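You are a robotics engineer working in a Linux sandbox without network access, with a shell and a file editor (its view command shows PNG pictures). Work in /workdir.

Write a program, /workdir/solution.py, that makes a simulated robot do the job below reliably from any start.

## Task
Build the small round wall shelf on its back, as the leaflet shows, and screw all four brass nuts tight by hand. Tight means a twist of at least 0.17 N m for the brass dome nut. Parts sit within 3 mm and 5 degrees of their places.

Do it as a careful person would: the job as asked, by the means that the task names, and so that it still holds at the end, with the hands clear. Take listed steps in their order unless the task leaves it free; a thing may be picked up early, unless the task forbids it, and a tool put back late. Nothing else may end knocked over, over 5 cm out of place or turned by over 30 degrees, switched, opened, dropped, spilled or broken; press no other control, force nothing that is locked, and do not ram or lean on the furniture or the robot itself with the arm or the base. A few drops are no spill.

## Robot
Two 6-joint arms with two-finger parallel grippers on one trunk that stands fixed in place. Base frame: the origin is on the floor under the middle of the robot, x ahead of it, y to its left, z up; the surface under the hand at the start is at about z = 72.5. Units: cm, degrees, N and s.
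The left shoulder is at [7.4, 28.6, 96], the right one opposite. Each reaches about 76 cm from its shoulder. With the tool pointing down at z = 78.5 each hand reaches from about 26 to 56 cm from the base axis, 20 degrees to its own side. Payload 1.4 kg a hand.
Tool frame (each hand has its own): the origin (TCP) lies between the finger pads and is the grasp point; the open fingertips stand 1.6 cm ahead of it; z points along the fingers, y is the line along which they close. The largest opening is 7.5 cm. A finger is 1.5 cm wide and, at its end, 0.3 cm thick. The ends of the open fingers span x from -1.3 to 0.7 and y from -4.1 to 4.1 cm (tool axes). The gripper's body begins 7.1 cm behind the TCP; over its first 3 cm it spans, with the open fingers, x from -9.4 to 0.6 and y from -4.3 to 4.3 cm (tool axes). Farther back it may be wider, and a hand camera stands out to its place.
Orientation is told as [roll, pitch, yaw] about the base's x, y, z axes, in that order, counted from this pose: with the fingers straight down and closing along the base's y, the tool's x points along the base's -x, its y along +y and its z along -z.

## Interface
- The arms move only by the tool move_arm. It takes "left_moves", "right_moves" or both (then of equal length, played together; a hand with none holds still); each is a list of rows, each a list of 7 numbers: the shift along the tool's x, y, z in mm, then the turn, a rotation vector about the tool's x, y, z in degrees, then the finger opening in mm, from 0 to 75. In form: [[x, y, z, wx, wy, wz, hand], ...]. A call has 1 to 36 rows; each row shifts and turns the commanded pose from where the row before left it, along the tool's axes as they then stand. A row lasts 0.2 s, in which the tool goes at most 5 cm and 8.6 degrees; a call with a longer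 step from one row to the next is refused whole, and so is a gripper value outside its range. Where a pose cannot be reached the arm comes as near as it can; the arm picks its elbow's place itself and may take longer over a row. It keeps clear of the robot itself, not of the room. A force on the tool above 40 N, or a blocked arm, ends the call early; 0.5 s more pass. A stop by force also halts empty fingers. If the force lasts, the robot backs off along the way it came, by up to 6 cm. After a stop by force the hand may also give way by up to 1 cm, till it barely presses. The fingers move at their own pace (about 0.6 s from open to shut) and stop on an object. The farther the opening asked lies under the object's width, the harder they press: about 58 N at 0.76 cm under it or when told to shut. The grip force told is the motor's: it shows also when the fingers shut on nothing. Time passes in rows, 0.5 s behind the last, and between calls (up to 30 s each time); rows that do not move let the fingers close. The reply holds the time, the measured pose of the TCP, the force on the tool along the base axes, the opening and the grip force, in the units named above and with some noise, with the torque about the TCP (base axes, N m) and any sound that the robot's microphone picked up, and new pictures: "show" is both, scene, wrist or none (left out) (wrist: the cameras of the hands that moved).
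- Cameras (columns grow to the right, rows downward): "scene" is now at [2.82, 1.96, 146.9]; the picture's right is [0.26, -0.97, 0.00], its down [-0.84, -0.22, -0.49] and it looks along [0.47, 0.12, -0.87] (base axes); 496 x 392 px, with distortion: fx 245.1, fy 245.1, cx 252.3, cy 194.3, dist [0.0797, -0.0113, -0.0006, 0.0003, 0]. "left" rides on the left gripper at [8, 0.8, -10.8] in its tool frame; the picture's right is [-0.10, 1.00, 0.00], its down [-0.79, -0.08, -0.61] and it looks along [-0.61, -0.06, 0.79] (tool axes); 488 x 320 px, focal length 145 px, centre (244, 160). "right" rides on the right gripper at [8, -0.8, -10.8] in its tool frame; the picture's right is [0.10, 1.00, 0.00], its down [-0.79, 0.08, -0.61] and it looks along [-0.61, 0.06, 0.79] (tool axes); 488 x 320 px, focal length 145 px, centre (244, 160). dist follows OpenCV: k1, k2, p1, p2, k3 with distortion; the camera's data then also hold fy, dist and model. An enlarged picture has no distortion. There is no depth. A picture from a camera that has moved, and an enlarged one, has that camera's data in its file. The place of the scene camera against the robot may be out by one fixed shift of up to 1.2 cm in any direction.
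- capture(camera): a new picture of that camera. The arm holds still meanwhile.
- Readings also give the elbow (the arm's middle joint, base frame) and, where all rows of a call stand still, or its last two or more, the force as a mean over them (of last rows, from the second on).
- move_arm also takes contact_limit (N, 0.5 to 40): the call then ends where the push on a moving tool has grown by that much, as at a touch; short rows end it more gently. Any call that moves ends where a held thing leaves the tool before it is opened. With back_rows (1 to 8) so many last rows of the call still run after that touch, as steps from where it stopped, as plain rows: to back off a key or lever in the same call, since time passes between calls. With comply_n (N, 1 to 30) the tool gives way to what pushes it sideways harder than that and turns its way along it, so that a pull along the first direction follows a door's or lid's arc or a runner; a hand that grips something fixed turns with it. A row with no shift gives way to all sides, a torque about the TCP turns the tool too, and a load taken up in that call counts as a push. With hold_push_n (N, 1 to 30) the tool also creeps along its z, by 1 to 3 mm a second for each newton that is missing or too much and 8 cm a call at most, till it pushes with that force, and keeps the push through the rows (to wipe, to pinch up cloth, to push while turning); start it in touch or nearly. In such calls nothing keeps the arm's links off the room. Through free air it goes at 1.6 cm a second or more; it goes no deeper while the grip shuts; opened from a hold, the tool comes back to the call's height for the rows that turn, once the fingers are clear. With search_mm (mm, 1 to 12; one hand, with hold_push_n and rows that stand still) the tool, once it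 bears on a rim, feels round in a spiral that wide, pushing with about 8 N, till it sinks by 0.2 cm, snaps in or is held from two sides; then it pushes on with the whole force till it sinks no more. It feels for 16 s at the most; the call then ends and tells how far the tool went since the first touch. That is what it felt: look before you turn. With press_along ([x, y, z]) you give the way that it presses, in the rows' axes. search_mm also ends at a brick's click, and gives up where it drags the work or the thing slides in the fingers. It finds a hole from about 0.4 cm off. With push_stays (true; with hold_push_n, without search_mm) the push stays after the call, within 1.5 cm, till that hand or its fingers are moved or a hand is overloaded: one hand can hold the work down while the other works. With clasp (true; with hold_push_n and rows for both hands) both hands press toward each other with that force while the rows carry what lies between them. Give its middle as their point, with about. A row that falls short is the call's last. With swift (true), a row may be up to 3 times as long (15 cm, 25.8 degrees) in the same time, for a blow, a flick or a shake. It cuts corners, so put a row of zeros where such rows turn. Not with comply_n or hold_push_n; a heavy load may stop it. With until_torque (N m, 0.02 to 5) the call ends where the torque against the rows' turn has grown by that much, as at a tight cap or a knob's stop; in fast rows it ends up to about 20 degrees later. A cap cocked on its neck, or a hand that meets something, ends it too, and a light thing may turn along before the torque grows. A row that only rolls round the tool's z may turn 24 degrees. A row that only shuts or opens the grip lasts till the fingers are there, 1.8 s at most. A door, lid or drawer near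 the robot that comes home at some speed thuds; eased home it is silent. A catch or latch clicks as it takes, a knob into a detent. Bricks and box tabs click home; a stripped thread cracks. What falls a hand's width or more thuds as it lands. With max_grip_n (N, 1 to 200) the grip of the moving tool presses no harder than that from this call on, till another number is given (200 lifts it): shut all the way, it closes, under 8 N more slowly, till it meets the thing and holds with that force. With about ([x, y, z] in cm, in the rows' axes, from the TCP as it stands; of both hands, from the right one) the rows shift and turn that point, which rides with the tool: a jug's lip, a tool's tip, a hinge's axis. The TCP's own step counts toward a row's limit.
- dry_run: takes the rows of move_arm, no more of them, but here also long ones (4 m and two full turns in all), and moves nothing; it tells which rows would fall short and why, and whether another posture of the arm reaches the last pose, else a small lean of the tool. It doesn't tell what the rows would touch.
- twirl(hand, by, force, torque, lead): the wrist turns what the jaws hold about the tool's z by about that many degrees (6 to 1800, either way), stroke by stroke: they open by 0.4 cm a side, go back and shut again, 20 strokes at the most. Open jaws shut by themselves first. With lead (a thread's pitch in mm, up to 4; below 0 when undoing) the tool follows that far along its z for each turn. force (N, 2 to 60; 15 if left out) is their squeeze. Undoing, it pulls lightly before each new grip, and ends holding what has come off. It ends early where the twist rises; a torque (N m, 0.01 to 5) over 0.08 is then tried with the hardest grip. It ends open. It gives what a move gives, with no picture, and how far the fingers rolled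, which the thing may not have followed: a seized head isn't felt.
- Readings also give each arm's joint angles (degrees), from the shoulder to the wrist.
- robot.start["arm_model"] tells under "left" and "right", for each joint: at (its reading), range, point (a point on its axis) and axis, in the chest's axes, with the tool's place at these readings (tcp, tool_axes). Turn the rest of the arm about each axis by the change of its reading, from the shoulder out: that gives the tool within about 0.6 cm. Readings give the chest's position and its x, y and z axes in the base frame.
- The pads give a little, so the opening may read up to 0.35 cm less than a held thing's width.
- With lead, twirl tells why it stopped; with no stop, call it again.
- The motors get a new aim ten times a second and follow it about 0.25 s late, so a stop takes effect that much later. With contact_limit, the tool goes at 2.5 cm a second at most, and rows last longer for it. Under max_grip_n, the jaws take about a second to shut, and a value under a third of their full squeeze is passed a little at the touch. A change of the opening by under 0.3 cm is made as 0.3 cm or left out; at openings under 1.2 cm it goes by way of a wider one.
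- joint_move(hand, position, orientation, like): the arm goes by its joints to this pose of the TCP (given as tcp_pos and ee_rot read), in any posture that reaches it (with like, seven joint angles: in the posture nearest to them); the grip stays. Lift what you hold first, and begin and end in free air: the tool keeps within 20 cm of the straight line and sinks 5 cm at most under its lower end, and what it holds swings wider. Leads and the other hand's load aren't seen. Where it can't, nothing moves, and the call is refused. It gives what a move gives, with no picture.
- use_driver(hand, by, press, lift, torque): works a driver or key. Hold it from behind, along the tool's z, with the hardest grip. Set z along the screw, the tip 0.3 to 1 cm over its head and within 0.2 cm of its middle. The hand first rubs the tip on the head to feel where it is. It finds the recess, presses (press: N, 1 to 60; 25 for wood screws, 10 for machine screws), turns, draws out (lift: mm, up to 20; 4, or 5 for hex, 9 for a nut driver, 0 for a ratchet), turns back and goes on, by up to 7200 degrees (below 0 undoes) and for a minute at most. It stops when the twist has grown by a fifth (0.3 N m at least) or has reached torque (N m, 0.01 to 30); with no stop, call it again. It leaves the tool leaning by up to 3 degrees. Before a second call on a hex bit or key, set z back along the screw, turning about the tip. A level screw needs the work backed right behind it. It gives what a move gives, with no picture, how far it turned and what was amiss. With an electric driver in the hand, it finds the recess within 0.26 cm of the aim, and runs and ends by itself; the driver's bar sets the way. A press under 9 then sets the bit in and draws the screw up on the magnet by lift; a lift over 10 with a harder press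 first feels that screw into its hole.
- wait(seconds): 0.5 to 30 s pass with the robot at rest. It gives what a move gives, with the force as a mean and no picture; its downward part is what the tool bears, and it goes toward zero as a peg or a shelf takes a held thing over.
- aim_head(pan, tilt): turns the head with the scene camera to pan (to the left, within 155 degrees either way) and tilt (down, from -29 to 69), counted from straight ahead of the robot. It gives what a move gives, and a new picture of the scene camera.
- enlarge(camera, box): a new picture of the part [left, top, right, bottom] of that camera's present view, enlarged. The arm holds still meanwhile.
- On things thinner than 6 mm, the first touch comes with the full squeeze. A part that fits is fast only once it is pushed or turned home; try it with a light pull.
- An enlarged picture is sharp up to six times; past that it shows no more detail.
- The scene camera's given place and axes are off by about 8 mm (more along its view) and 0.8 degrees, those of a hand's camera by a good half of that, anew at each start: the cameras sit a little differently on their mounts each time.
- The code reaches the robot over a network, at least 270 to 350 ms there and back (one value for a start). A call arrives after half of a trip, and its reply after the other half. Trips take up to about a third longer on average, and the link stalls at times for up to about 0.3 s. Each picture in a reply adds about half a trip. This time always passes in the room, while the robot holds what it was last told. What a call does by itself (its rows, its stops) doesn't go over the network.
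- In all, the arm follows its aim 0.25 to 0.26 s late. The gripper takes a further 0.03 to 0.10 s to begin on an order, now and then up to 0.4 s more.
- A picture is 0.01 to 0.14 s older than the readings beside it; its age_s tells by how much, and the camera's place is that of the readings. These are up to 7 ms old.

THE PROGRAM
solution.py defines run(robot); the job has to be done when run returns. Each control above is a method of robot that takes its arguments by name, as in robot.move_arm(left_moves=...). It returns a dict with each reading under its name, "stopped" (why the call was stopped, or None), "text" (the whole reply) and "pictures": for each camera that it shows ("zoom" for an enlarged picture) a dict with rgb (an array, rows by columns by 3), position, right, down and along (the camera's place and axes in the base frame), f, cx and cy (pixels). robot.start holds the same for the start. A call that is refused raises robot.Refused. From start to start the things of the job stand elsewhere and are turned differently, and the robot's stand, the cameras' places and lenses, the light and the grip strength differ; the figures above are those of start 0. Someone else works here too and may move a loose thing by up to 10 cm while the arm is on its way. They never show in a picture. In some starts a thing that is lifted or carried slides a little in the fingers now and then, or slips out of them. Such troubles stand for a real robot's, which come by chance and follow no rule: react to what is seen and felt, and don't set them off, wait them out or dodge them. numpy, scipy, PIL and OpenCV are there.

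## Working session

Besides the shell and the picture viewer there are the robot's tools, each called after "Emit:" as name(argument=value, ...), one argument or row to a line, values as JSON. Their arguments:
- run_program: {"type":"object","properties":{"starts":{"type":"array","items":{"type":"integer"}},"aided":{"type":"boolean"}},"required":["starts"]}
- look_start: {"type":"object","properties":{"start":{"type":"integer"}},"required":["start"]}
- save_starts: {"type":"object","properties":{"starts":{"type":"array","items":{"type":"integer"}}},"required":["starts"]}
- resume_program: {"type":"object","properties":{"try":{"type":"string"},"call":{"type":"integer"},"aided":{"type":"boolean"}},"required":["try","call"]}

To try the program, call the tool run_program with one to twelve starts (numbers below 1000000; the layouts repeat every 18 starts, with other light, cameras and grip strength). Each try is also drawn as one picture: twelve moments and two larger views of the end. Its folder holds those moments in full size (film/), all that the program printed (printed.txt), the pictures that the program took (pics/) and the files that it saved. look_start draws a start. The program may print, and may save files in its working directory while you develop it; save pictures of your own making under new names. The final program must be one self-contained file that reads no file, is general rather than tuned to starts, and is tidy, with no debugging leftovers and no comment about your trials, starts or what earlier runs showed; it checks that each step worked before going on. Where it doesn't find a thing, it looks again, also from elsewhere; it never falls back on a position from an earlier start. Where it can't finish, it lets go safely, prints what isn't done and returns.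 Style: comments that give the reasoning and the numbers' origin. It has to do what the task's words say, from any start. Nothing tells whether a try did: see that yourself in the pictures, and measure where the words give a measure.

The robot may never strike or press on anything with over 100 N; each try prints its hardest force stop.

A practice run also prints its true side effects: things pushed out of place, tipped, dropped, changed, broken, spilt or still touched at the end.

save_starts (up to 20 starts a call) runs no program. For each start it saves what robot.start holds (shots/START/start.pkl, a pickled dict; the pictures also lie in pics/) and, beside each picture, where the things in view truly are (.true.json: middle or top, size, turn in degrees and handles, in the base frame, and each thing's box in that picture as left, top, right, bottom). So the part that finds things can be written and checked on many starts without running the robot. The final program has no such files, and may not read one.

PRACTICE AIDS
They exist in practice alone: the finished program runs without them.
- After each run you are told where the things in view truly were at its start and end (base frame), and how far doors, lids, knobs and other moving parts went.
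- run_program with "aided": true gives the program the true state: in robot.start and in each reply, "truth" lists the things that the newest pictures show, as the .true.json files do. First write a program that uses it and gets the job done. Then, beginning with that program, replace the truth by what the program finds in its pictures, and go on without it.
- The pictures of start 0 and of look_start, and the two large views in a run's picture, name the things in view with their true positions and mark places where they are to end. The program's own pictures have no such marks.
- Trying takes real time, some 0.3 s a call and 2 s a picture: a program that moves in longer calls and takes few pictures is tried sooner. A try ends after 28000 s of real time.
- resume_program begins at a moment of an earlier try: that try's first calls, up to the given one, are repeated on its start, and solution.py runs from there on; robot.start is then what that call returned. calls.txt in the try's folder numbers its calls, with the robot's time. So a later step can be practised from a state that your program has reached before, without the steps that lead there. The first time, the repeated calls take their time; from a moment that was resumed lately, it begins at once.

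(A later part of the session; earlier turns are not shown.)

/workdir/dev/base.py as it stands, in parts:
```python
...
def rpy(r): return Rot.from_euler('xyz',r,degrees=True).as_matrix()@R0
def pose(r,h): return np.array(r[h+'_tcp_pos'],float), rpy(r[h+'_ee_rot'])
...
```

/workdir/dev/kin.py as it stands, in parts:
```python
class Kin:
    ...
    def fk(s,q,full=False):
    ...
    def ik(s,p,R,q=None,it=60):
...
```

View /workdir/dev/m.png

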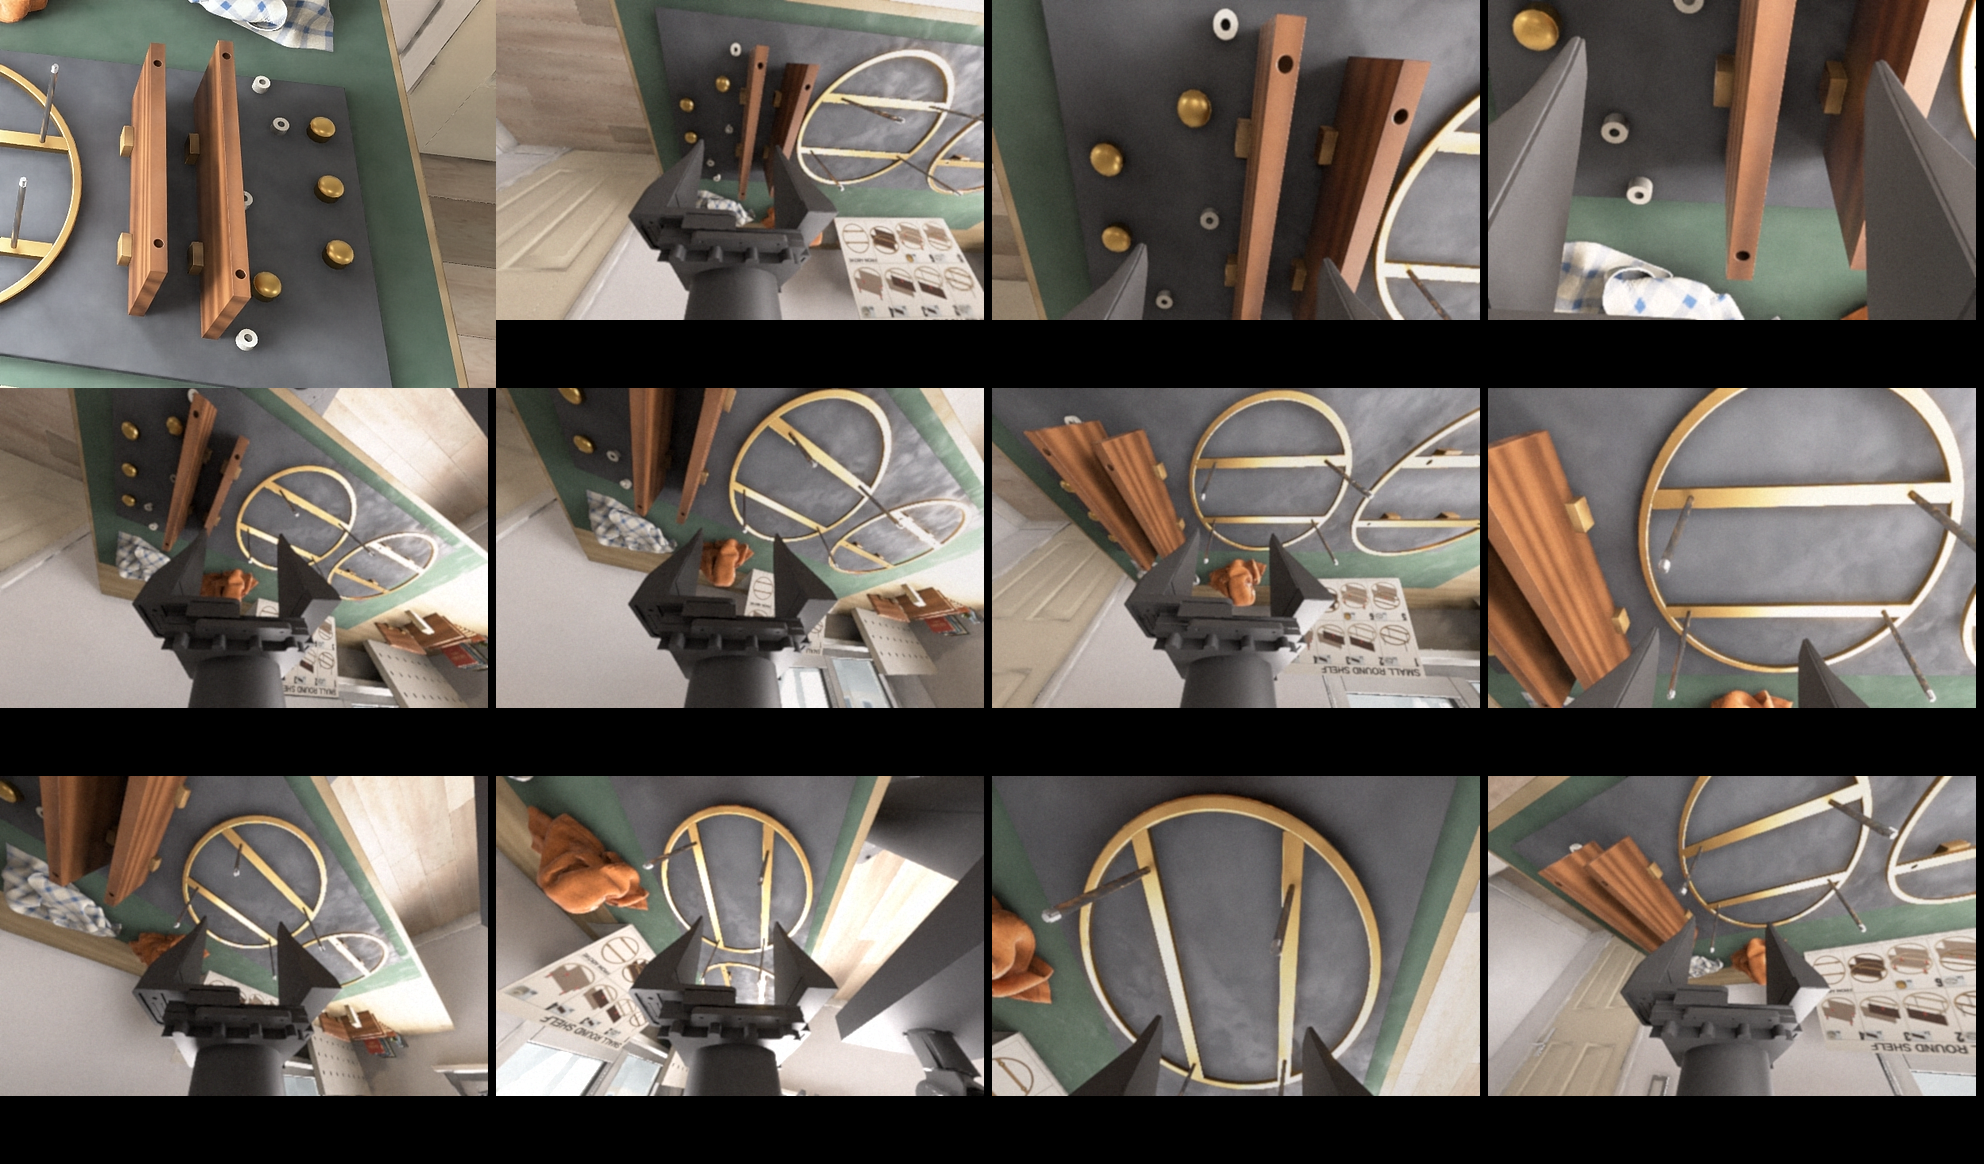

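```bash
cd /workdir; cut -c1-210 runs/006_start0/printed.txt | sed -n 4,13p; python3 - <<'E'
import pickle
L=pickle.load(open('runs/006_start0/log.pkl','rb'))
print([ (i,n) for i,(n,r) in enumerate(L)])
print(L[5][1]['text']); print(L[5][1].keys()); print(L[6][1]['text']); print(L[6][1].keys())
E
cat runs/006_start0/calls.txt | head -30 | tr '\n' ';'
```

```text
r go [ 30 -30  98] [0 0 0] -> [29.23, -30.06, 97.98] [0.6, 1.1, 1.1] F [-6.8, 0.7, -3.1] M [-0.03, 0.09, 0.12] w 7.49 g 0.0 q [-0.3, 1.9, 0.0, 102.9, 76.3, 89.4, -1.4] t 13.2 
r go [ 42 -20  92] [0 0 0] -> [41.53, -20.12, 92.17] [0.7, 0.3, 0.3] F [-8.0, -2.5, -2.5] M [0.06, -0.04, 0.08] w 7.49 g 0.1 q [13.6, 32.1, 0.0, 76.6, 71.4, 89.2, 13.3] t 15.6 
r go [40 -5 98] [ 0  0 30] -> [40.88, -8.11, 96.78] [0.9, -2.8, 21.9] F [-11.6, -5.4, -4.1] M [0.1, -0.18, -0.06] w 7.49 g 0.1 q [31.0, 41.9, 0.0, 49.7, 85.5, 89.5, 9.1] t 19.0 
r go [45  0 95] [  0 -15  30] -> [45.99, -4.48, 94.83] [0.9, -15.9, 22.8] F [-2.2, -0.7, 3.0] M [-0.03, 0.12, 0.04] w 7.49 g 0.1 q [32.3, 43.4, 0.0, 51.4, 69.4, 91.8, 9.2] t 21.4 
r go [38  8 94] [  0 -10   0] -> [40.17, 4.72, 93.08] [1.4, -10.7, -6.7] F [-10.1, -8.8, -5.4] M [0.17, -0.06, 0.09] w 7.49 g 0.0 q [44.0, 55.8, 0.0, 32.5, 83.8, 97.4, 50.1] t 24.2 
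r go [38  8 94] [  0 -10  45] -> [40.08, 3.88, 93.28] [-0.6, -10.2, 36.7] F [-6.0, -5.4, -1.0] M [-0.11, 0.01, -0.1] w 7.49 g 0.0 q [44.8, 56.3, 0.0, 31.3, 82.5, 92.0, 8.0] t 28.1 
r go [38  8 94] [-15 -10  90] -> [39.8, 4.31, 91.24] [-13.2, -8.9, 81.8] F [4.3, 4.7, 0.8] M [0.0, 0.11, -0.04] w 7.49 g 0.1 q [50.4, 44.5, 0.0, 58.7, 62.4, 96.7, -31.2] t 31.4 
r go [38  8 94] [  0 -10 -40] -> [41.11, 5.6, 92.12] [1.5, -14.7, -22.5] F [3.3, 5.0, 0.0] M [0.29, -0.3, 0.06] w 7.49 g 0.1 q [45.2, 57.9, 0.0, 30.7, 84.3, 103.0, 66.6] t 36.1 
r go [42  0 93] [  0 -10 -60] -> [47.19, -1.7, 91.1] [1.9, -13.9, -43.5] F [-2.6, -3.2, -3.8] M [0.16, -0.29, 0.08] w 7.49 g 0.0 q [34.1, 57.3, 0.0, 34.0, 83.7, 103.1, 76.7] t 38.8 
r go [30  0 93] [0 0 0] -> [34.85, -5.96, 90.78] [-4.5, 0.0, 15.5] F [8.9, 5.2, 1.5] M [-0.09, 0.03, -0.07] w 7.49 g 0.1 q [38.9, 35.4, 0.0, 74.7, 71.8, 94.1, 23.5] t 42.5 
[(0, 'start'), (1, 'scene'), (2, 'szoom'), (3, 'szoom'), (4, 'szoom'), (5, 'right'), (6, 'rightzoom'), (7, 'rightzoom'), (8, 'right'), (9, 'right'), (10, 'right'), (11, 'rightzoom'), (12, 'right'), (13, 'right'), (14, 'rightzoom'), (15, 'right'), (16, 'right'), (17, 'right'), (18, 'right'), (19, 'right'), (20, 'right'), (21, 'right'), (22, 'right'), (23, 'right'), (24, 'right'), (25, 'szoom'), (26, 'right'), (27, 'right')]
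taken
dict_keys(['stopped', 'text', 'taken', 'pictures'])
2.44 times; it has an f, cx and cy of its own
dict_keys(['stopped', 'text', '2.44 times; it has an f, cx and cy of its own', 'pictures'])
1 1.9 s move_arm;2 4.6 s move_arm;3 7.3 s move_arm;4 8.8 s aim_head;5 9.4 s enlarge;6 9.9 s enlarge;7 10.4 s enlarge;8 13.2 s move_arm;9 15.6 s move_arm;10 16.0 s capture;11 16.5 s enlarge;12 17.1 s enlarge;13 19.0 s move_arm;14 19.4 s capture;15 21.4 s move_arm;16 21.8 s capture;17 24.2 s move_arm;18 24.6 s capture;19 25.2 s enlarge;20 28.1 s move_arm;21 28.5 s capture;22 31.4 s move_arm;23 31.7 s capture;24 32.3 s enlarge;25 36.1 s move_arm;26 36.6 s capture;27 38.8 s move_arm;28 39.2 s capture;29 42.5 s move_arm;30 42.8 s capture;
```

```bash
cd /workdir; python3 - <<'E'
import pickle,numpy as np,cv2
L=pickle.load(open('runs/006_start0/log.pkl','rb'))
for i in (2,3,4):
    p=L[i][1]['pictures']['zoom']; print({k:v for k,v in p.items() if k!='rgb'})
p=L[2][1]['pictures']['zoom']
# rectify onto z=74.3
R=np.array([p['right'],p['down'],p['along']]);C=p['position']
def rect(p,z,x0,y0,n=17,s=25):
    R=np.array([p['right'],p['down'],p['along']]);C=p['position']
    g=(np.arange(2*n*s)/s-n)
    X,Y=np.meshgrid(x0-g,y0-g,indexing='ij')
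    P=(np.stack([X,Y,0*X+z],-1)-C)@R.T
    u=p['f']*P[...,0]/P[...,2]+p['cx']-.5;v=p['f']*P[...,1]/P[...,2]+p['cy']-.5
    im=cv2.remap(p['rgb'][...,::-1].copy(),u.astype('f4'),v.astype('f4'),cv2.INTER_CUBIC)
    for k in range(0,2*n+1):
        cv2.line(im,(k*s,0),(k*s,8),(0,0,255));cv2.line(im,(0,k*s),(8,k*s),(0,0,255))
    return im
cv2.imwrite('dev/m.png',np.hstack([rect(p,74.3,45.5,9),rect(L[3][1]['pictures']['zoom'],76.1,45.5,43)]))
E
```

```text
{'position': array([  3.81,   1.19, 147.72]), 'right': array([ 0.1405, -0.9901,  0.    ]), 'down': array([-0.8112, -0.1151, -0.5734]), 'along': array([ 0.5677,  0.0806, -0.8193]), 'f': 935.8, 'cx': 256.6, 'cy': 130.7, 'age_s': 0.041}
{'position': array([  3.81,   1.19, 147.72]), 'right': array([ 0.1405, -0.9901,  0.    ]), 'down': array([-0.8112, -0.1151, -0.5734]), 'along': array([ 0.5677,  0.0806, -0.8193]), 'f': 1006.1, 'cx': 657.4, 'cy': 140.2, 'age_s': 0.035}
{'position': array([  3.81,   1.19, 147.72]), 'right': array([ 0.1405, -0.9901,  0.    ]), 'down': array([-0.8112, -0.1151, -0.5734]), 'along': array([ 0.5677,  0.0806, -0.8193]), 'f': 834.0, 'cx': -60.1, 'cy': 99.2, 'age_s': 0.022}
```

View /workdir/dev/m.png

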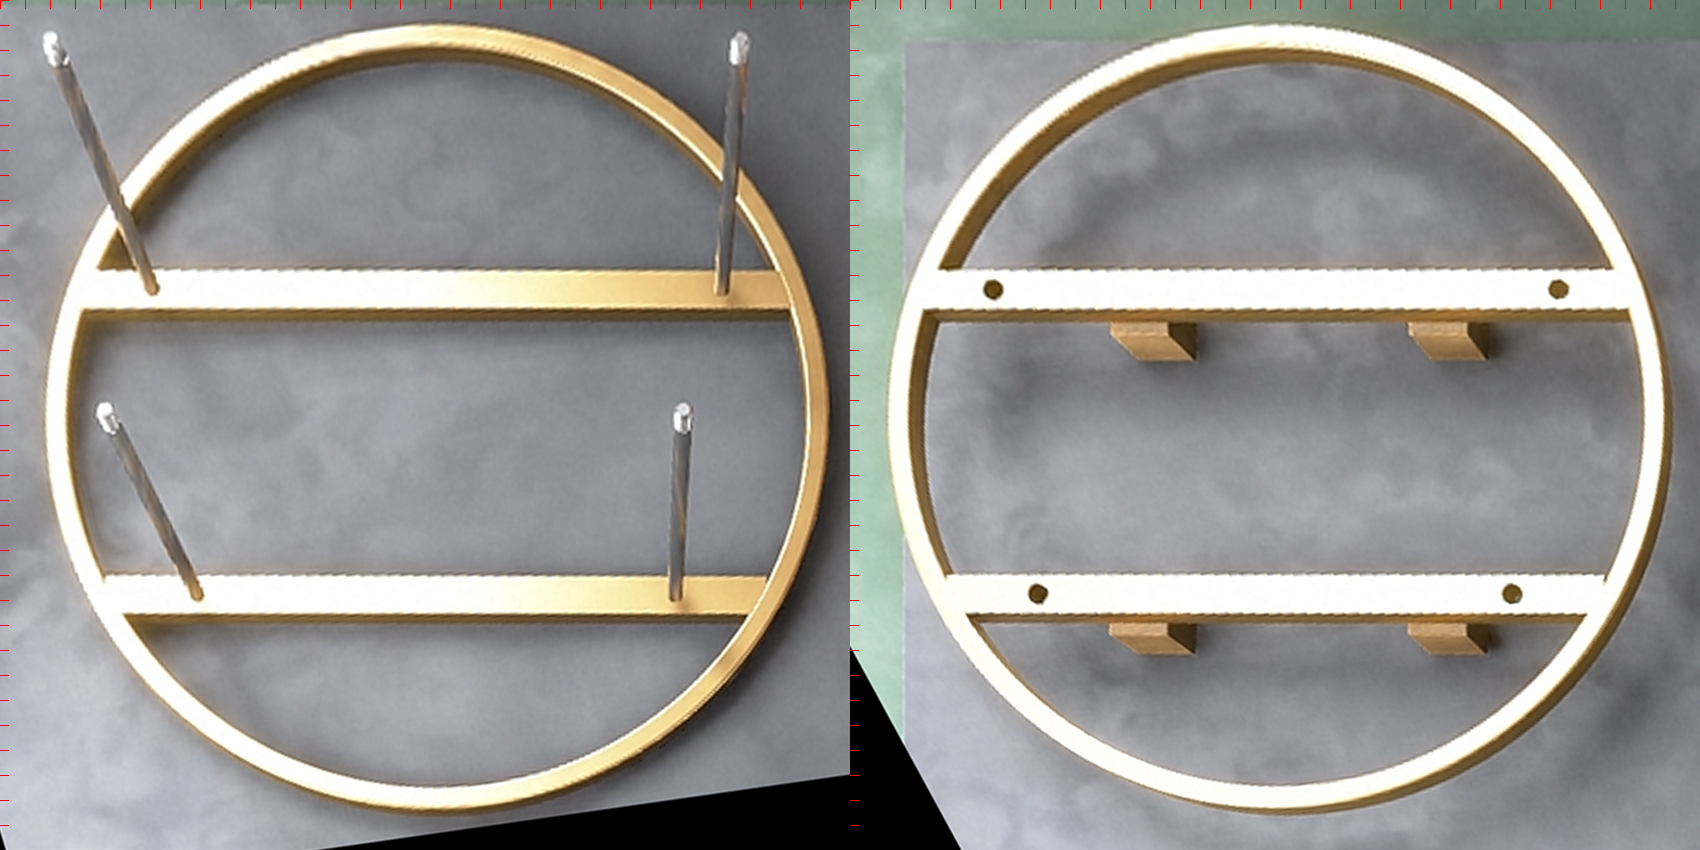

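```bash
cd /workdir; cat > dev/vis0.py <<'E'
import numpy as np, cv2
from scipy.spatial.transform import Rotation as Rot
Z=np.array([0,0,1.])
def T4(p=(0,0,0),R=None):
    T=np.eye(4); T[:3,3]=p
    if R is not None: T[:3,:3]=R
    return T
def inv(T): return T4(-T[:3,:3].T@T[:3,3],T[:3,:3].T)
def app(T,P): return np.asarray(P,float)@T[:3,:3].T+T[:3,3]
def rot(v): return Rot.from_rotvec(v).as_matrix()
def rvec(R): return Rot.from_matrix(R).as_rotvec()
def unit(v): return v/np.maximum(np.linalg.norm(v,axis=-1,keepdims=True),1e-9)
class Pic:
    def __init__(s,p):
        s.rgb=p['rgb']; s.f=p['f']; s.c=np.array([p['cx']-.5,p['cy']-.5])
        if 'dist' in p:
            K=np.array([[p['f'],0,s.c[0]],[0,p.get('fy',p['f']),s.c[1]],[0,0,1]])
            s.rgb=cv2.undistort(s.rgb,K,np.array(p['dist']),None,np.array([[s.f,0,s.c[0]],[0,s.f,s.c[1]],[0,0,1]]))
        s.im=s.rgb.astype('f4'); s.h,s.w=s.rgb.shape[:2]
        s.T0=T4(p['position'],Rot.from_matrix(np.array([p['right'],p['down'],p['along']]).T).as_matrix()); s.T=s.T0.copy()
    def proj(s,P,T=None):
        T=s.T if T is None else T
        X=(np.asarray(P)-T[:3,3])@T[:3,:3]
        return s.f*X[...,:2]/np.maximum(X[...,2:],1e-3)+s.c
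    def ray(s,u):
        u=np.asarray(u,float); return unit(np.concatenate([(u-s.c)/s.f,np.ones(u.shape[:-1]+(1,))],-1)@s.T[:3,:3].T)
def line(a,b,n1,n2,step=0.5,trim=0.15):
    a,b=np.array(a,float),np.array(b,float); L=np.linalg.norm(b-a); t=(b-a)/L
    n=step if isinstance(step,int) else max(2,int(L/step))
    P=a+np.linspace(trim,L-trim,n)[:,None]*t
    return np.stack([P,0*P+t,0*P+n1,0*P+n2],1)
def circle(c,r,n,up,out):
    a=(np.arange(n)+.5)*2*np.pi/n; d=np.stack([np.cos(a),np.sin(a),0*a],1)
    return np.stack([c+r*d,np.cross(Z,d),0*d+up*Z,out*d],1)
def profile(pic,u,n,r,wide=1):
    s=np.arange(-r-3,r+3.01,.5); t=n[:,::-1]*[1,-1]; acc=0
    for k in range(-wide,wide+1):
        q=(u[:,None]+s[None,:,None]*n[:,None]+k*t[:,None]).astype('f4')
        acc=acc+cv2.remap(pic.im,q[...,0],q[...,1],cv2.INTER_LINEAR,borderMode=cv2.BORDER_REPLICATE)
    acc/=2*wide+1
    x=np.arange(-5,6)*.5; k=x*np.exp(-x*x/(2*.7**2)); k/=(k*x).sum()
    g=cv2.filter2D(acc,-1,k[None].astype('f4'))
    return s[5:-5],np.sqrt((g[:,5:-5]**2).mean(-1))
def find(pic,u,n,r,floor=3):
    s,g=profile(pic,u,n,r)
    m=g[:,1:-1]; pk=(m>=g[:,:-2])&(m>g[:,2:])&(m>floor)
    sc=np.where(pk,np.sqrt(m)*np.exp(-(s[1:-1]/(.7*r))**2/2*2),0)
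    j=sc.argmax(1)+1; i=np.arange(len(u)); a,b,c=g[i,j-1],g[i,j],g[i,j+1]
    return s[j]+.25*(a-c)/np.minimum(a-2*b+c,-1e-6),np.where(sc.max(1)>0,b,0)
def box(lo,hi,T=np.eye(4)):
    A=np.r_[np.eye(3),-np.eye(3)]; b=np.r_[hi,-np.array(lo,float)]
    A=A@T[:3,:3].T; return A,b+A@T[:3,3]
def hidden(C,P,solids,gap=.05):
    D=P-C; L=np.linalg.norm(D,axis=1); out=np.zeros(len(P),bool)
    for A,b in solids:
        den=D@A.T; num=b-A@C
        with np.errstate(all='ignore'): t=num/den
        t0=np.where(den<0,t,0).max(1); t1=np.minimum(np.where(den>=0,t,1).min(1),1-gap/L)
        out|=np.maximum(t0,0)<t1
    return out
E
cat > dev/geo.py <<'E'
import sys,pickle; sys.path.insert(0,'dev')
from vis0 import *
from scipy.optimize import least_squares
G=dict(ro=15.45,ri=14.55,rh=0.9,bx0=5.0,bx1=-7.0,bw=.8,bh=.65,bz=0.0,y0=11.3,y1=9.4,rr=.3,hr=.4,fz=1.75,fbz=.15,fbh=.75,
  l0=13.1,l1=11.9,pt=.7,ph=10.,py0=11.3,py1=9.4,pr=.4,px0=0.,px1=0.,pc0=-27.5,pc1=-21.,fx=0.,fy=34.,rt=13.6)
X,Y=np.eye(3)[:2]
def hoop(g,o,b0,b1,holes):
    E=[circle(o+Z*g['rh'],g['ro'],160,1,1),circle(o+Z*g['rh'],g['ri'],160,1,-1),circle(o,g['ro'],160,-1,1),circle(o,g['ri'],160,-1,-1)]
    for k,L in((0,12.6),(1,11.5)):
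        x=g['bx%d'%k]
        for s in(-1,1):
            E+=[line(o+[x+s*g['bw'],-L,b1],o+[x+s*g['bw'],L,b1],Z,s*X,40),line(o+[x+s*g['bw'],-L,b0],o+[x+s*g['bw'],L,b0],-Z,s*X,40)]
            if holes: E.append(circle(o+[x,s*g['y%d'%k],b1],g['hr'],12,1,-1))
    return E
def plank(g,k):
    o=np.array([g['px%d'%k],g['pc%d'%k],0]);l,t,h=g['l%d'%k],g['pt'],g['ph'];E=[]
    for s in(-1,1):
        for z,n in((h,Z),(0,-Z)):
            E+=[line(o+[-l,s*t,z],o+[l,s*t,z],n,s*Y,40),line(o+[s*l,-t,z],o+[s*l,t,z],n,s*X,5,.25)]
        for v in(-1,1): E.append(line(o+[v*l,s*t,0],o+[v*l,s*t,h],v*X,s*Y,20))
        E.append(circle(o+[s*g['py%d'%k],0,h],g['pr'],12,1,-1))
    return E
def rods(g,C):
    E=[]
    for k in(0,1):
        for s in(-1,1):
            c=np.array([g['bx%d'%k],s*g['y%d'%k],0]); d=unit((C-c)*[1,1,0]); n=np.cross(Z,d)
            for v in(-1,1): E.append(line(c+v*n*g['rr']+Z*1.5,c+v*n*g['rr']+Z*13.2,d,d,24))
    return E
def model(g,C):
    E=hoop(g,np.zeros(3),g['bz'],g['bh'],False)+hoop(g,np.array([g['fx'],g['fy'],g['fz']]),g['fbz'],g['fbh'],True)+plank(g,0)+plank(g,1)+rods(g,C)
    return np.concatenate(E)
def solids(g):
    return [box([-g['l%d'%k],g['pc%d'%k]-.68,0],[g['l%d'%k],g['pc%d'%k]+.68,9.98]) for k in(0,1)]
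def gmask(u0):
    poly=np.array([[120,320],[125,200],[190,138],[215,138],[215,200],[272,200],[272,138],[298,138],[365,200],[365,320]],'f4')
    return np.array([cv2.pointPolygonTest(poly,(float(a),float(b)),False)>=0 for a,b in u0])
def match(pic,g,r):
    C=pic.T[:3,3];E=model(g,C);P=E[:,0];u=pic.proj(P);t=unit(pic.proj(P+.01*E[:,1])-u);n=t[:,::-1]*[1,-1]
    v=unit(C-P);a,b=(E[:,2]*v).sum(1),(E[:,3]*v).sum(1)
    ok=(np.maximum(a,b)>.12)&(u>4).all(1)&(u<[pic.w-5,pic.h-5]).all(1)&~hidden(C,P,solids(g))&((P-C)@pic.T[:3,2]>2)
    if pic.hand: ok&=~gmask((u-pic.c)/pic.f*144.6+[244,160])
    i=np.where(ok)[0]; d,w=find(pic,u[i],n[i],r)
    k=w>0; i=i[k]
    return i,u[i]+d[k,None]*n[i],n[i],np.minimum(w[k]/25,1)
def moved(T,x): return T4(T[:3,3]+x[:3],rot(x[3:]/30)@T[:3,:3])
def fitcam(pics,g,rs):
    for r in rs:
        M=[match(p,g,r*(1 if r<3 else p.f/pics[0].f)) for p in pics];T=pics[0].T;E=model(g,T[:3,3])
        f=lambda x:np.concatenate([((p.proj(E[i,0],moved(T,x))-q)*n).sum(1)*np.sqrt(w) for p,(i,q,n,w) in zip(pics,M)])
        s=least_squares(f,np.zeros(6),loss='cauchy',f_scale=max(.3,r/6),diff_step=None,max_nfev=15)
        for p in pics:p.T=moved(T,s.x)
    return np.median(abs(s.fun)),len(s.fun)
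def draw(pic,g,k=2):
    im=cv2.resize(pic.rgb[...,::-1],None,fx=k,fy=k,interpolation=cv2.INTER_CUBIC)
    i,q,n,w=match(pic,g,2)
    for a in pic.proj(model(g,pic.T[:3,3])[i,0]): cv2.circle(im,tuple(int(round(16*((v+.5)*k-.5))) for v in a),10,(255,0,0),-1,cv2.LINE_AA,4)
    return im
if __name__=='__main__':
    L=pickle.load(open('runs/006_start0/log.pkl','rb'));groups=[];O=np.array([45.5,9,73.4])
    for n,r in L[1:24]:
        p=Pic(list(r['pictures'].values())[0]);p.T[:3,3]-=O;p.T0[:3,3]-=O;p.hand=n.startswith('right')
        if n.endswith('zoom'):groups[-1].append(p)
        else:groups.append([p])
    groups[0]=groups[0][1:]
    for k,ps in enumerate(groups):
        if k>1:
            D=inv(groups[k-1][0].T0)@groups[k-1][0].T
            for p in ps:p.T=p.T0@D
        e=fitcam(ps[:1],G,[12,12,8,8,6,4,3,2] if k else [12,8,5,3]);
        for p in ps:p.T=ps[0].T
        e=fitcam(ps,G,[2,2,1.5]);D=inv(ps[0].T0)@ps[0].T
        print(k,e,np.round(D[:3,3],2),np.round(np.degrees(rvec(D[:3,:3])),2))
    pickle.dump([[p.T for p in ps] for ps in groups],open('dev/g.pkl','wb'))
    ims=[draw(groups[0][0],G)[:640,:976],draw(groups[1][1],G),draw(groups[4][0],G),draw(groups[6][1],G)]
    cv2.imwrite('dev/m.png',np.vstack([np.hstack(ims[:2]),np.hstack(ims[2:])]))
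E
time python3 dev/geo.py
```

```text
0 (np.float64(0.3704887337058933), 2528) [0.14 0.43 1.32] [ 0.01 -0.44  0.02]
1 (np.float64(0.30363839487205846), 1485) [-0.11  0.96 -0.66] [ 2.9  -0.52  0.97]
2 (np.float64(0.26355271903723737), 1337) [-0.28  0.61 -0.45] [ 2.8  -0.45  0.8 ]
3 (np.float64(0.26557082940854226), 1566) [-0.49  0.38 -0.6 ] [ 3.38 -0.52  0.62]
4 (np.float64(0.3488578008910279), 2258) [-0.39  0.29 -0.03] [ 2.18 -1.92 -1.19]
5 (np.float64(0.2693442706220156), 1155) [-0.68  0.21 -0.61] [ 3.78 -0.84  0.49]
6 (np.float64(0.3482330732540728), 1401) [-0.48 -0.77 -0.8 ] [2.87 1.6  1.87]
7 (np.float64(0.47183940550476666), 636) [-3.01 -4.6  -1.95] [-6.22  4.78  1.5 ]
8 (np.float64(0.465630059154531), 457) [-3.28 -4.54 -2.32] [-7.83  3.36  1.13]
9 (np.float64(0.49276183758889586), 729) [-5.2  -2.62  0.09] [-1.12  7.7   4.94]
10 (np.float64(0.46441847599602304), 1006) [-6.39 -2.29  0.53] [0.39 8.08 4.65]
11 (np.float64(0.4815179295351369), 949) [-4.19 -2.82 -0.52] [-0.42  4.29  3.64]
12 (np.float64(0.4013787148870708), 784) [-4.81 -2.68  0.36] [4.7  4.29 6.19]
13 (np.float64(0.30605414480819415), 204) [-5.06 -2.85  1.64] [6.01 4.35 4.93]
14 (np.float64(0.3368893328621877), 230) [-4.5  -2.51  1.84] [6.51 3.1  4.09]
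15 (np.float64(0.29811818453181516), 204) [-3.96 -2.89  2.88] [6.45 5.09 2.68]
real	0m4.398s
user	0m4.758s
sys	0m0.205s
```

View /workdir/dev/m.png

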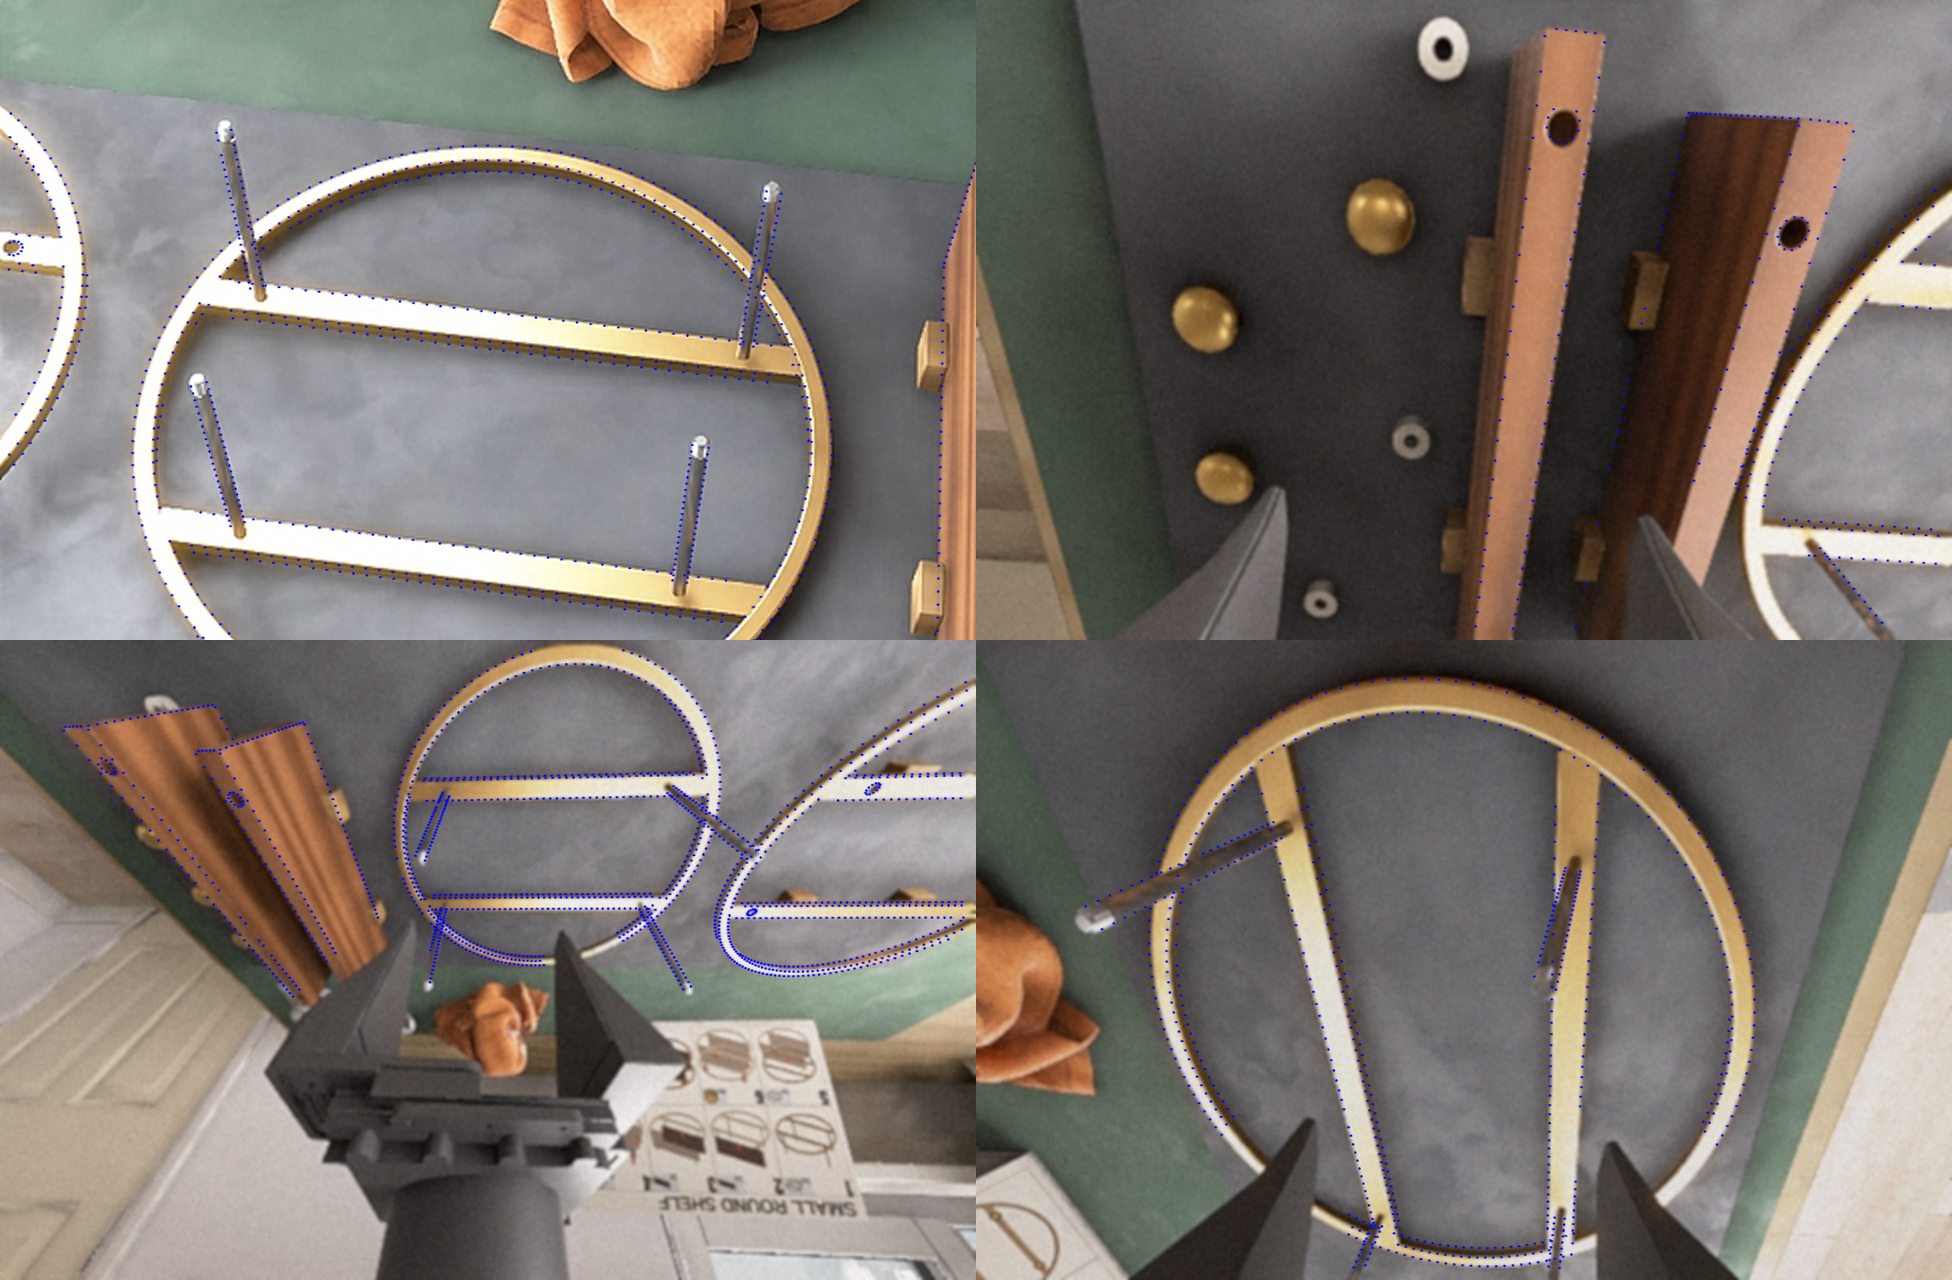

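```bash
cd /workdir; cat > dev/geo2.py <<'E'
from geo import *
def omaps(pic,sig):
    g=cv2.GaussianBlur(pic.im,(0,0),.8);gx=cv2.Sobel(g,-1,1,0)/8;gy=cv2.Sobel(g,-1,0,1)/8
    xx,xy,yy=(gx*gx).mean(-1),(gx*gy).mean(-1),(gy*gy).mean(-1)
    m=np.sqrt(xx+yy)+1e-6;c,s=(xx-yy)/m**2,2*xy/m**2;m=m/(m+8)
    return cv2.GaussianBlur(np.dstack([m*c,m*s]).astype('f4'),(0,0),sig)
def coarse(pic,g,piv,span,n,sig):
    i,q,nn,w=match(pic,g,12);P=model(g,pic.T[:3,3])[i,0][::2];nn=nn[::2]
    o=np.stack([nn[:,0]**2-nn[:,1]**2,2*nn[:,0]*nn[:,1]],1);M=omaps(pic,sig)
    a=np.radians(np.linspace(-span,span,n));V=np.stack(np.meshgrid(a,a,a),-1).reshape(-1,3);best=(-1e9,None)
    for R in rot(V):
        T=T4(piv+R@(pic.T[:3,3]-piv),R@pic.T[:3,:3]);u=np.round(pic.proj(P,T)).astype(int)
        sc=(M[u[:,1].clip(0,pic.h-1),u[:,0].clip(0,pic.w-1)]*o).sum()
        if sc>best[0]:best=(sc,T)
    pic.T=best[1]
if __name__=='__main__':
    L=pickle.load(open('runs/006_start0/log.pkl','rb'));groups=[];O=np.array([45.5,9,73.4])
    for n,r in L[1:24]:
        p=Pic(list(r['pictures'].values())[0]);p.T[:3,3]-=O;p.T0[:3,3]-=O;p.hand=n.startswith('right')
        if n.endswith('zoom'):groups[-1].append(p)
        else:groups.append([p])
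    groups[0]=groups[0][1:]
    for k,ps in enumerate(groups):
        if k: coarse(ps[0],G,app(ps[0].T,[0,-.3,13.4]),6,11,3)
        e=fitcam(ps[:1],G,[8,6,4,3,2] if k else [12,8,5,3]);
        for p in ps:p.T=ps[0].T
        e=fitcam(ps,G,[2,2,1.5]);D=inv(ps[0].T0)@ps[0].T
        print(k,np.round(e,2),np.round(D[:3,3],2),np.round(np.degrees(rvec(D[:3,:3])),2))
    keys=[k for k in G if k not in('rt','bz','ph')]
    use=[[p for p in ps if p.f>200] for ps in groups];use=[ps for ps in use if ps]
    for it in range(6):
        M=[[match(p,G,2.0) for p in ps] for ps in use]
        def f(x):
            g=dict(G);g.update({k:G[k]+v for k,v in zip(keys,x)});out=[]
            for j,ps in enumerate(use):
                T=moved(ps[0].T,x[len(keys)+6*j:][:6]);E=model(g,T[:3,3])
                out+=[((p.proj(E[i,0],T)-q)*n).sum(1)*np.sqrt(w) for p,(i,q,n,w) in zip(ps,M[j])]
            return np.concatenate(out+[x[:len(keys)]*1.0])
        s=least_squares(f,np.zeros(len(keys)+6*len(use)),loss='cauchy',f_scale=.4,max_nfev=6)
        G.update({k:G[k]+v for k,v in zip(keys,s.x)})
        for j,ps in enumerate(use):
            T=moved(ps[0].T,s.x[len(keys)+6*j:][:6])
            for p in ps:p.T=T
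        print(np.median(abs(s.fun)))
    print({k:round(float(v),3) for k,v in G.items()})
E
time python3 dev/geo2.py
```

```text
0 [3.700e-01 2.528e+03] [0.14 0.43 1.32] [ 0.01 -0.44  0.02]
1 [3.000e-01 1.485e+03] [-0.11  0.96 -0.66] [ 2.9  -0.52  0.97]
2 [2.600e-01 1.337e+03] [-0.28  0.61 -0.45] [ 2.8  -0.45  0.8 ]
3 [2.700e-01 1.566e+03] [-0.49  0.38 -0.6 ] [ 3.38 -0.52  0.62]
4 [3.500e-01 2.258e+03] [-0.39  0.29 -0.03] [ 2.18 -1.92 -1.19]
5 [2.700e-01 1.154e+03] [-0.68  0.21 -0.61] [ 3.78 -0.84  0.49]
6 [3.500e-01 1.403e+03] [-0.48 -0.76 -0.8 ] [2.88 1.6  1.87]
7 [3.500e-01 1.086e+03] [-0.35  0.07  0.25] [ 1.22 -1.8  -1.6 ]
8 [3.20e-01 6.88e+02] [0.31 0.18 0.2 ] [ 0.61 -2.3  -1.69]
9 [3.100e-01 1.187e+03] [-0.53  0.63 -0.36] [ 3.21 -1.37  0.11]
10 [2.900e-01 1.641e+03] [-0.57  0.23 -0.32] [ 3.39 -0.69 -0.51]
11 [3.60e-01 1.24e+03] [-0.41  0.07 -0.63] [ 3.18 -0.7   0.33]
12 [3.30e-01 8.25e+02] [-0.12 -0.3  -0.82] [ 6.14 -0.75  1.44]
13 [2.80e-01 7.18e+02] [-0.26 -0.3  -0.86] [1.34 1.83 2.81]
14 [3.00e-01 6.78e+02] [-0.24 -0.1  -0.74] [1.41 1.61 2.48]
15 [3.00e-01 6.45e+02] [-0.1  -0.63 -0.58] [1.82 2.54 2.2 ]
0.18863033631487441
0.17582133490483529
0.1715854874168647
0.1714916654473411
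0.17101872885696634
0.17158984176668246
{'ro': 15.441, 'ri': 14.59, 'rh': 0.8, 'bx0': 5.024, 'bx1': -6.998, 'bw': 0.762, 'bh': 0.815, 'bz': 0.0, 'y0': 11.217, 'y1': 9.427, 'rr': 0.285, 'hr': 0.383, 'fz': 1.768, 'fbz': -0.024, 'fbh': 0.812, 'l0': 13.101, 'l1': 11.882, 'pt': 0.693, 'ph': 10.0, 'py0': 11.203, 'py1': 9.403, 'pr': 0.367, 'px0': -0.025, 'px1': -0.025, 'pc0': -27.563, 'pc1': -21.064, 'fx': 0.023, 'fy': 34.062, 'rt': 13.6}
real	0m14.774s
user	0m17.728s
sys	0m0.128s
```

```bash
cd /workdir; cat > dev/arm0.py <<'E'
class Arm:
    def __init__(s,robot,h,log):
        s.robot=robot;s.h=h;s.K=Kin(robot.start,h);s.log=log;s.w=75.
        s.read(robot.start);s.qc=s.q.copy()
    def read(s,r):
        s.r=r;p,R=pose(r,s.h);q0=np.array(r[s.h+'_joint angles'])[Kin.J]
        pc,Rc,P,A=s.K.fk(q0,True);J=np.radians(np.r_[np.cross(A,pc-P).T,A.T])
        e=np.r_[p-pc,Rot.from_matrix(R@Rc.T).as_rotvec()];W=np.r_[[1/.012]*3,[1/np.radians(.04)]*3]
        s.res=e
        s.q=q0+np.linalg.lstsq(np.r_[J*W[:,None],np.eye(6)/.04],np.r_[e*W,np.zeros(6)],rcond=None)[0]
        s.tau=np.r_[np.cross(A,pc-P).T/100,A.T].T@np.r_[r[s.h+'_wrist_force'],r[s.h+'_moment']]
    def play(s,qs,**k):
        rows=[];p,R=s.K.fk(s.qc)
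        for q in qs:
            p1,R1=s.K.fk(q);rows.append([*map(float,R.T@(p1-p)*10),*map(float,np.degrees(Rot.from_matrix(R.T@R1).as_rotvec())),s.w]);p,R=p1,R1
        for i in range(0,len(rows),36):
            r=s.robot.move_arm(**{s.h+'_moves':rows[i:i+36]},**k)
            if r['stopped'] or 'reach' in r['text']: print('STOP',r['text'])
        s.qc=np.array(qs[-1]);s.read(r)
        s.log.append(('mv',s.h,s.qc.copy(),s.q.copy(),s.tau.copy(),s.res.copy(),r['t']))
    def toq(s,q,hold=0,n=1):
        p,R=s.K.fk(s.qc);p1,R1=s.K.fk(q)
        n=max(n,int(max(np.linalg.norm(p1-p)/3,np.abs(q-s.qc).max()/5,np.degrees(Rot.from_matrix(R.T@R1).magnitude())/6))+1)
        s.play([s.qc+(q-s.qc)*(i+1)/n for i in range(n)]+[q]*hold)
    def sol(s,p,o):
        q,e=s.K.ik(np.array(p,float),rpy(o),np.r_[s.qc[0],30,80,60,90,0]);assert e<.01,(p,o,q);return q
E
cat > dev/p1.py <<'E'
def run(robot):
    log=[];A={h:Arm(robot,h,log) for h in('left','right')};log.append(('start',robot.start))
    L,R=A['left'],A['right']
    L.toq(L.sol([22,58,98],[0,0,40]))
    q0=R.sol([36,3,93],[0,-5,45]);R.toq(q0,3)
    def shot(a,tag):
        r=robot.enlarge(camera=a.h,box=[94,10,394,206]);log.append(('pic',a.h,tag,a.qc.copy(),a.q.copy(),r['pictures']['zoom']))
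    shot(R,'0')
    # slow staircases on all joints at once
    for sgn in(1,-1,1):
        for i in range(24):
            R.toq(R.qc+sgn*np.array([.06,.2,.2,.15,.1,.15]),1)
            if i in(9,15,23):shot(R,'st')
    for amp in(1,.7):
      for rep in range(3):
        qt=q0+np.random.uniform(-2,2,6)
        D=np.array([.35,1.4,1.4,1.0,.5,.9])
        R.toq(qt)
        R.play([qt+D*amp*a*(-1)**i for i,a in enumerate(np.linspace(3,.6,12)) for _ in range(1 if amp==1 else 2)]+[qt]*2);print('dither',np.round(R.q-qt,2),np.round((R.K.fk(R.q)[0]-R.K.fk(qt)[0])*10,1))
    rng=np.random.default_rng(1);n=0
    while n<22:
        p=[rng.uniform(28,48),rng.uniform(-12,12),rng.uniform(92,96)];o=[rng.uniform(-10,10),rng.uniform(-20,5),rng.uniform(-30,110)]
        q,e=R.K.ik(np.array(p),rpy(o),np.r_[30,30,80,60,90,0])
        if e>.01 or q[2]<30 or q[3]>84 or abs(q[5])>110:continue
        R.toq(q,3);r=robot.capture(camera='right');log.append(('pic','right','rnd',R.qc.copy(),R.q.copy(),r['pictures']['right']));n+=1
    pickle.dump(log,open('log.pkl','wb'))
E
cat dev/base.py dev/kin.py dev/arm0.py dev/p1.py > solution.py
```

```text
(no output)
```

Emit:
run_program(
  starts=[0],
)

```text
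start 0: the program crashed; ended at 109 s after 86 calls; force stops 0; side effects: none; picture: runs/007_start0/film.png
truly, at the start (base frame, cm): front hoop middle [45.5, 43.0, 75.6], turned -90.0 degrees; long drilled plank middle [45.5, -18.5, 78.4], turned 180.0 degrees; short drilled plank middle [45.5, -12.0, 78.4], turned 180.0 degrees; white spacer middle [32.6, -21.6, 73.9], turned 126.0 degrees; white spacer middle [55.9, -26.4, 73.9], turned 21.0 degrees; white spacer middle [61.1, -24.9, 73.9], turned -155.0 degrees; white spacer middle [46.6, -22.1, 73.9], turned 16.0 degrees; brass dome nut middle [37.8, -23.6, 74.2], turned 25.0 degrees; brass dome nut middle [42.0, -30.5, 74.2], turned 90.0 degrees; brass dome nut middle [49.0, -30.5, 74.2], turned 90.0 degrees; brass dome nut middle [56.0, -30.5, 74.2], turned 90.0 degrees; back hoop middle [45.5, 9.0, 80.2], turned -90.0 degrees; hoop shelf job board middle [45.5, 13.0, 74.0], turned -90.0 degrees
truly, at the end (base frame, cm): front hoop middle [45.5, 43.0, 75.6], turned -90.0 degrees; long drilled plank middle [45.5, -18.5, 78.4], turned 180.0 degrees; short drilled plank middle [45.5, -12.0, 78.4], turned 180.0 degrees; white spacer middle [32.6, -21.6, 73.9], turned 126.0 degrees; white spacer middle [55.9, -26.4, 73.9], turned 21.0 degrees; brass dome nut middle [42.0, -30.5, 74.2], turned 90.0 degrees; brass dome nut middle [49.0, -30.5, 74.2], turned 90.0 degrees; brass dome nut middle [56.0, -30.5, 74.2], turned 90.0 degrees; back hoop middle [45.5, 9.0, 80.2], turned -90.0 degrees; hoop shelf job board middle [45.5, 13.0, 74.0], turned -90.0 degrees; orange t-shirt middle [76.8, 2.4, 75.7], its own corners (two of the hem, then the upper outer ends) [[68.9, 2.0, 72.6],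 [76.1, 2.8, 72.6], [81.7, -7.4, 72.6], [71.3, 10.1, 72.6]], the middle of its top edge [85.2, 0.2, 73.0], 21% lying open
Traceback (most recent call last):
  File "solution.py", line 103, in run
    R.play([qt+D*amp*a*(-1)**i for i,a in enumerate(np.linspace(3,.6,12)) for _ in range(1 if amp==1 else 2)]+[qt]*2);print('dither',np.round(R.q-qt,2),np.round((R.K.fk(R.q)[0]-R.K.fk(qt)[0])*10,1))
    ~~~~~~^^^^^^^^^^^^^^^^^^^^^^^^^^^^^^^^^^^^^^^^^^^^^^^^^^^^^^^^^^^^^^^^^^^^^^^^^^^^^^^^^^^^^^^^^^^^^^^^^^^^^^^^^^^
  File "solution.py", line 75, in play
    r=s.robot.move_arm(**{s.h+'_moves':rows[i:i+36]},**k)
Refused: row 1 steps farther than a row can; nothing moved
```

```bash
cd /workdir; python3 -c "import matplotlib; print(matplotlib.__version__)"; python3 - <<'E'
import pickle,numpy as np
np.set_printoptions(precision=2,suppress=True,linewidth=200)
L=pickle.load(open('runs/007_start0/log.pkl','rb'))
M=[l for l in L if l[0]=='mv' and l[1]=='right']
qc=np.array([m[2] for m in M]);q=np.array([m[3] for m in M]);tau=np.array([m[4] for m in M]);res=np.array([m[5] for m in M])
print('res',res.std(0)*[10,10,10,57,57,57],res.mean(0)*[10,10,10,57,57,57])
for i in range(0,73,2):print(i,q[i]-q[0],qc[i]-q[i])
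for j in range(6):
    e=(qc-q)[:,j];c=np.polyfit(e,tau[:,j],1);print(j,c[0]*57.3,c[1],np.std(tau[:,j]-np.polyval(c,e))/c[0])
E
```

```text
Traceback (most recent call last):
  File "<string>", line 1, in <module>
    import matplotlib; print(matplotlib.__version__)
    ^^^^^^^^^^^^^^^^^
ModuleNotFoundError: No module named 'matplotlib'
Traceback (most recent call last):
  File "<stdin>", line 3, in <module>
FileNotFoundError: [Errno 2] No such file or directory: 'runs/007_start0/log.pkl'
```

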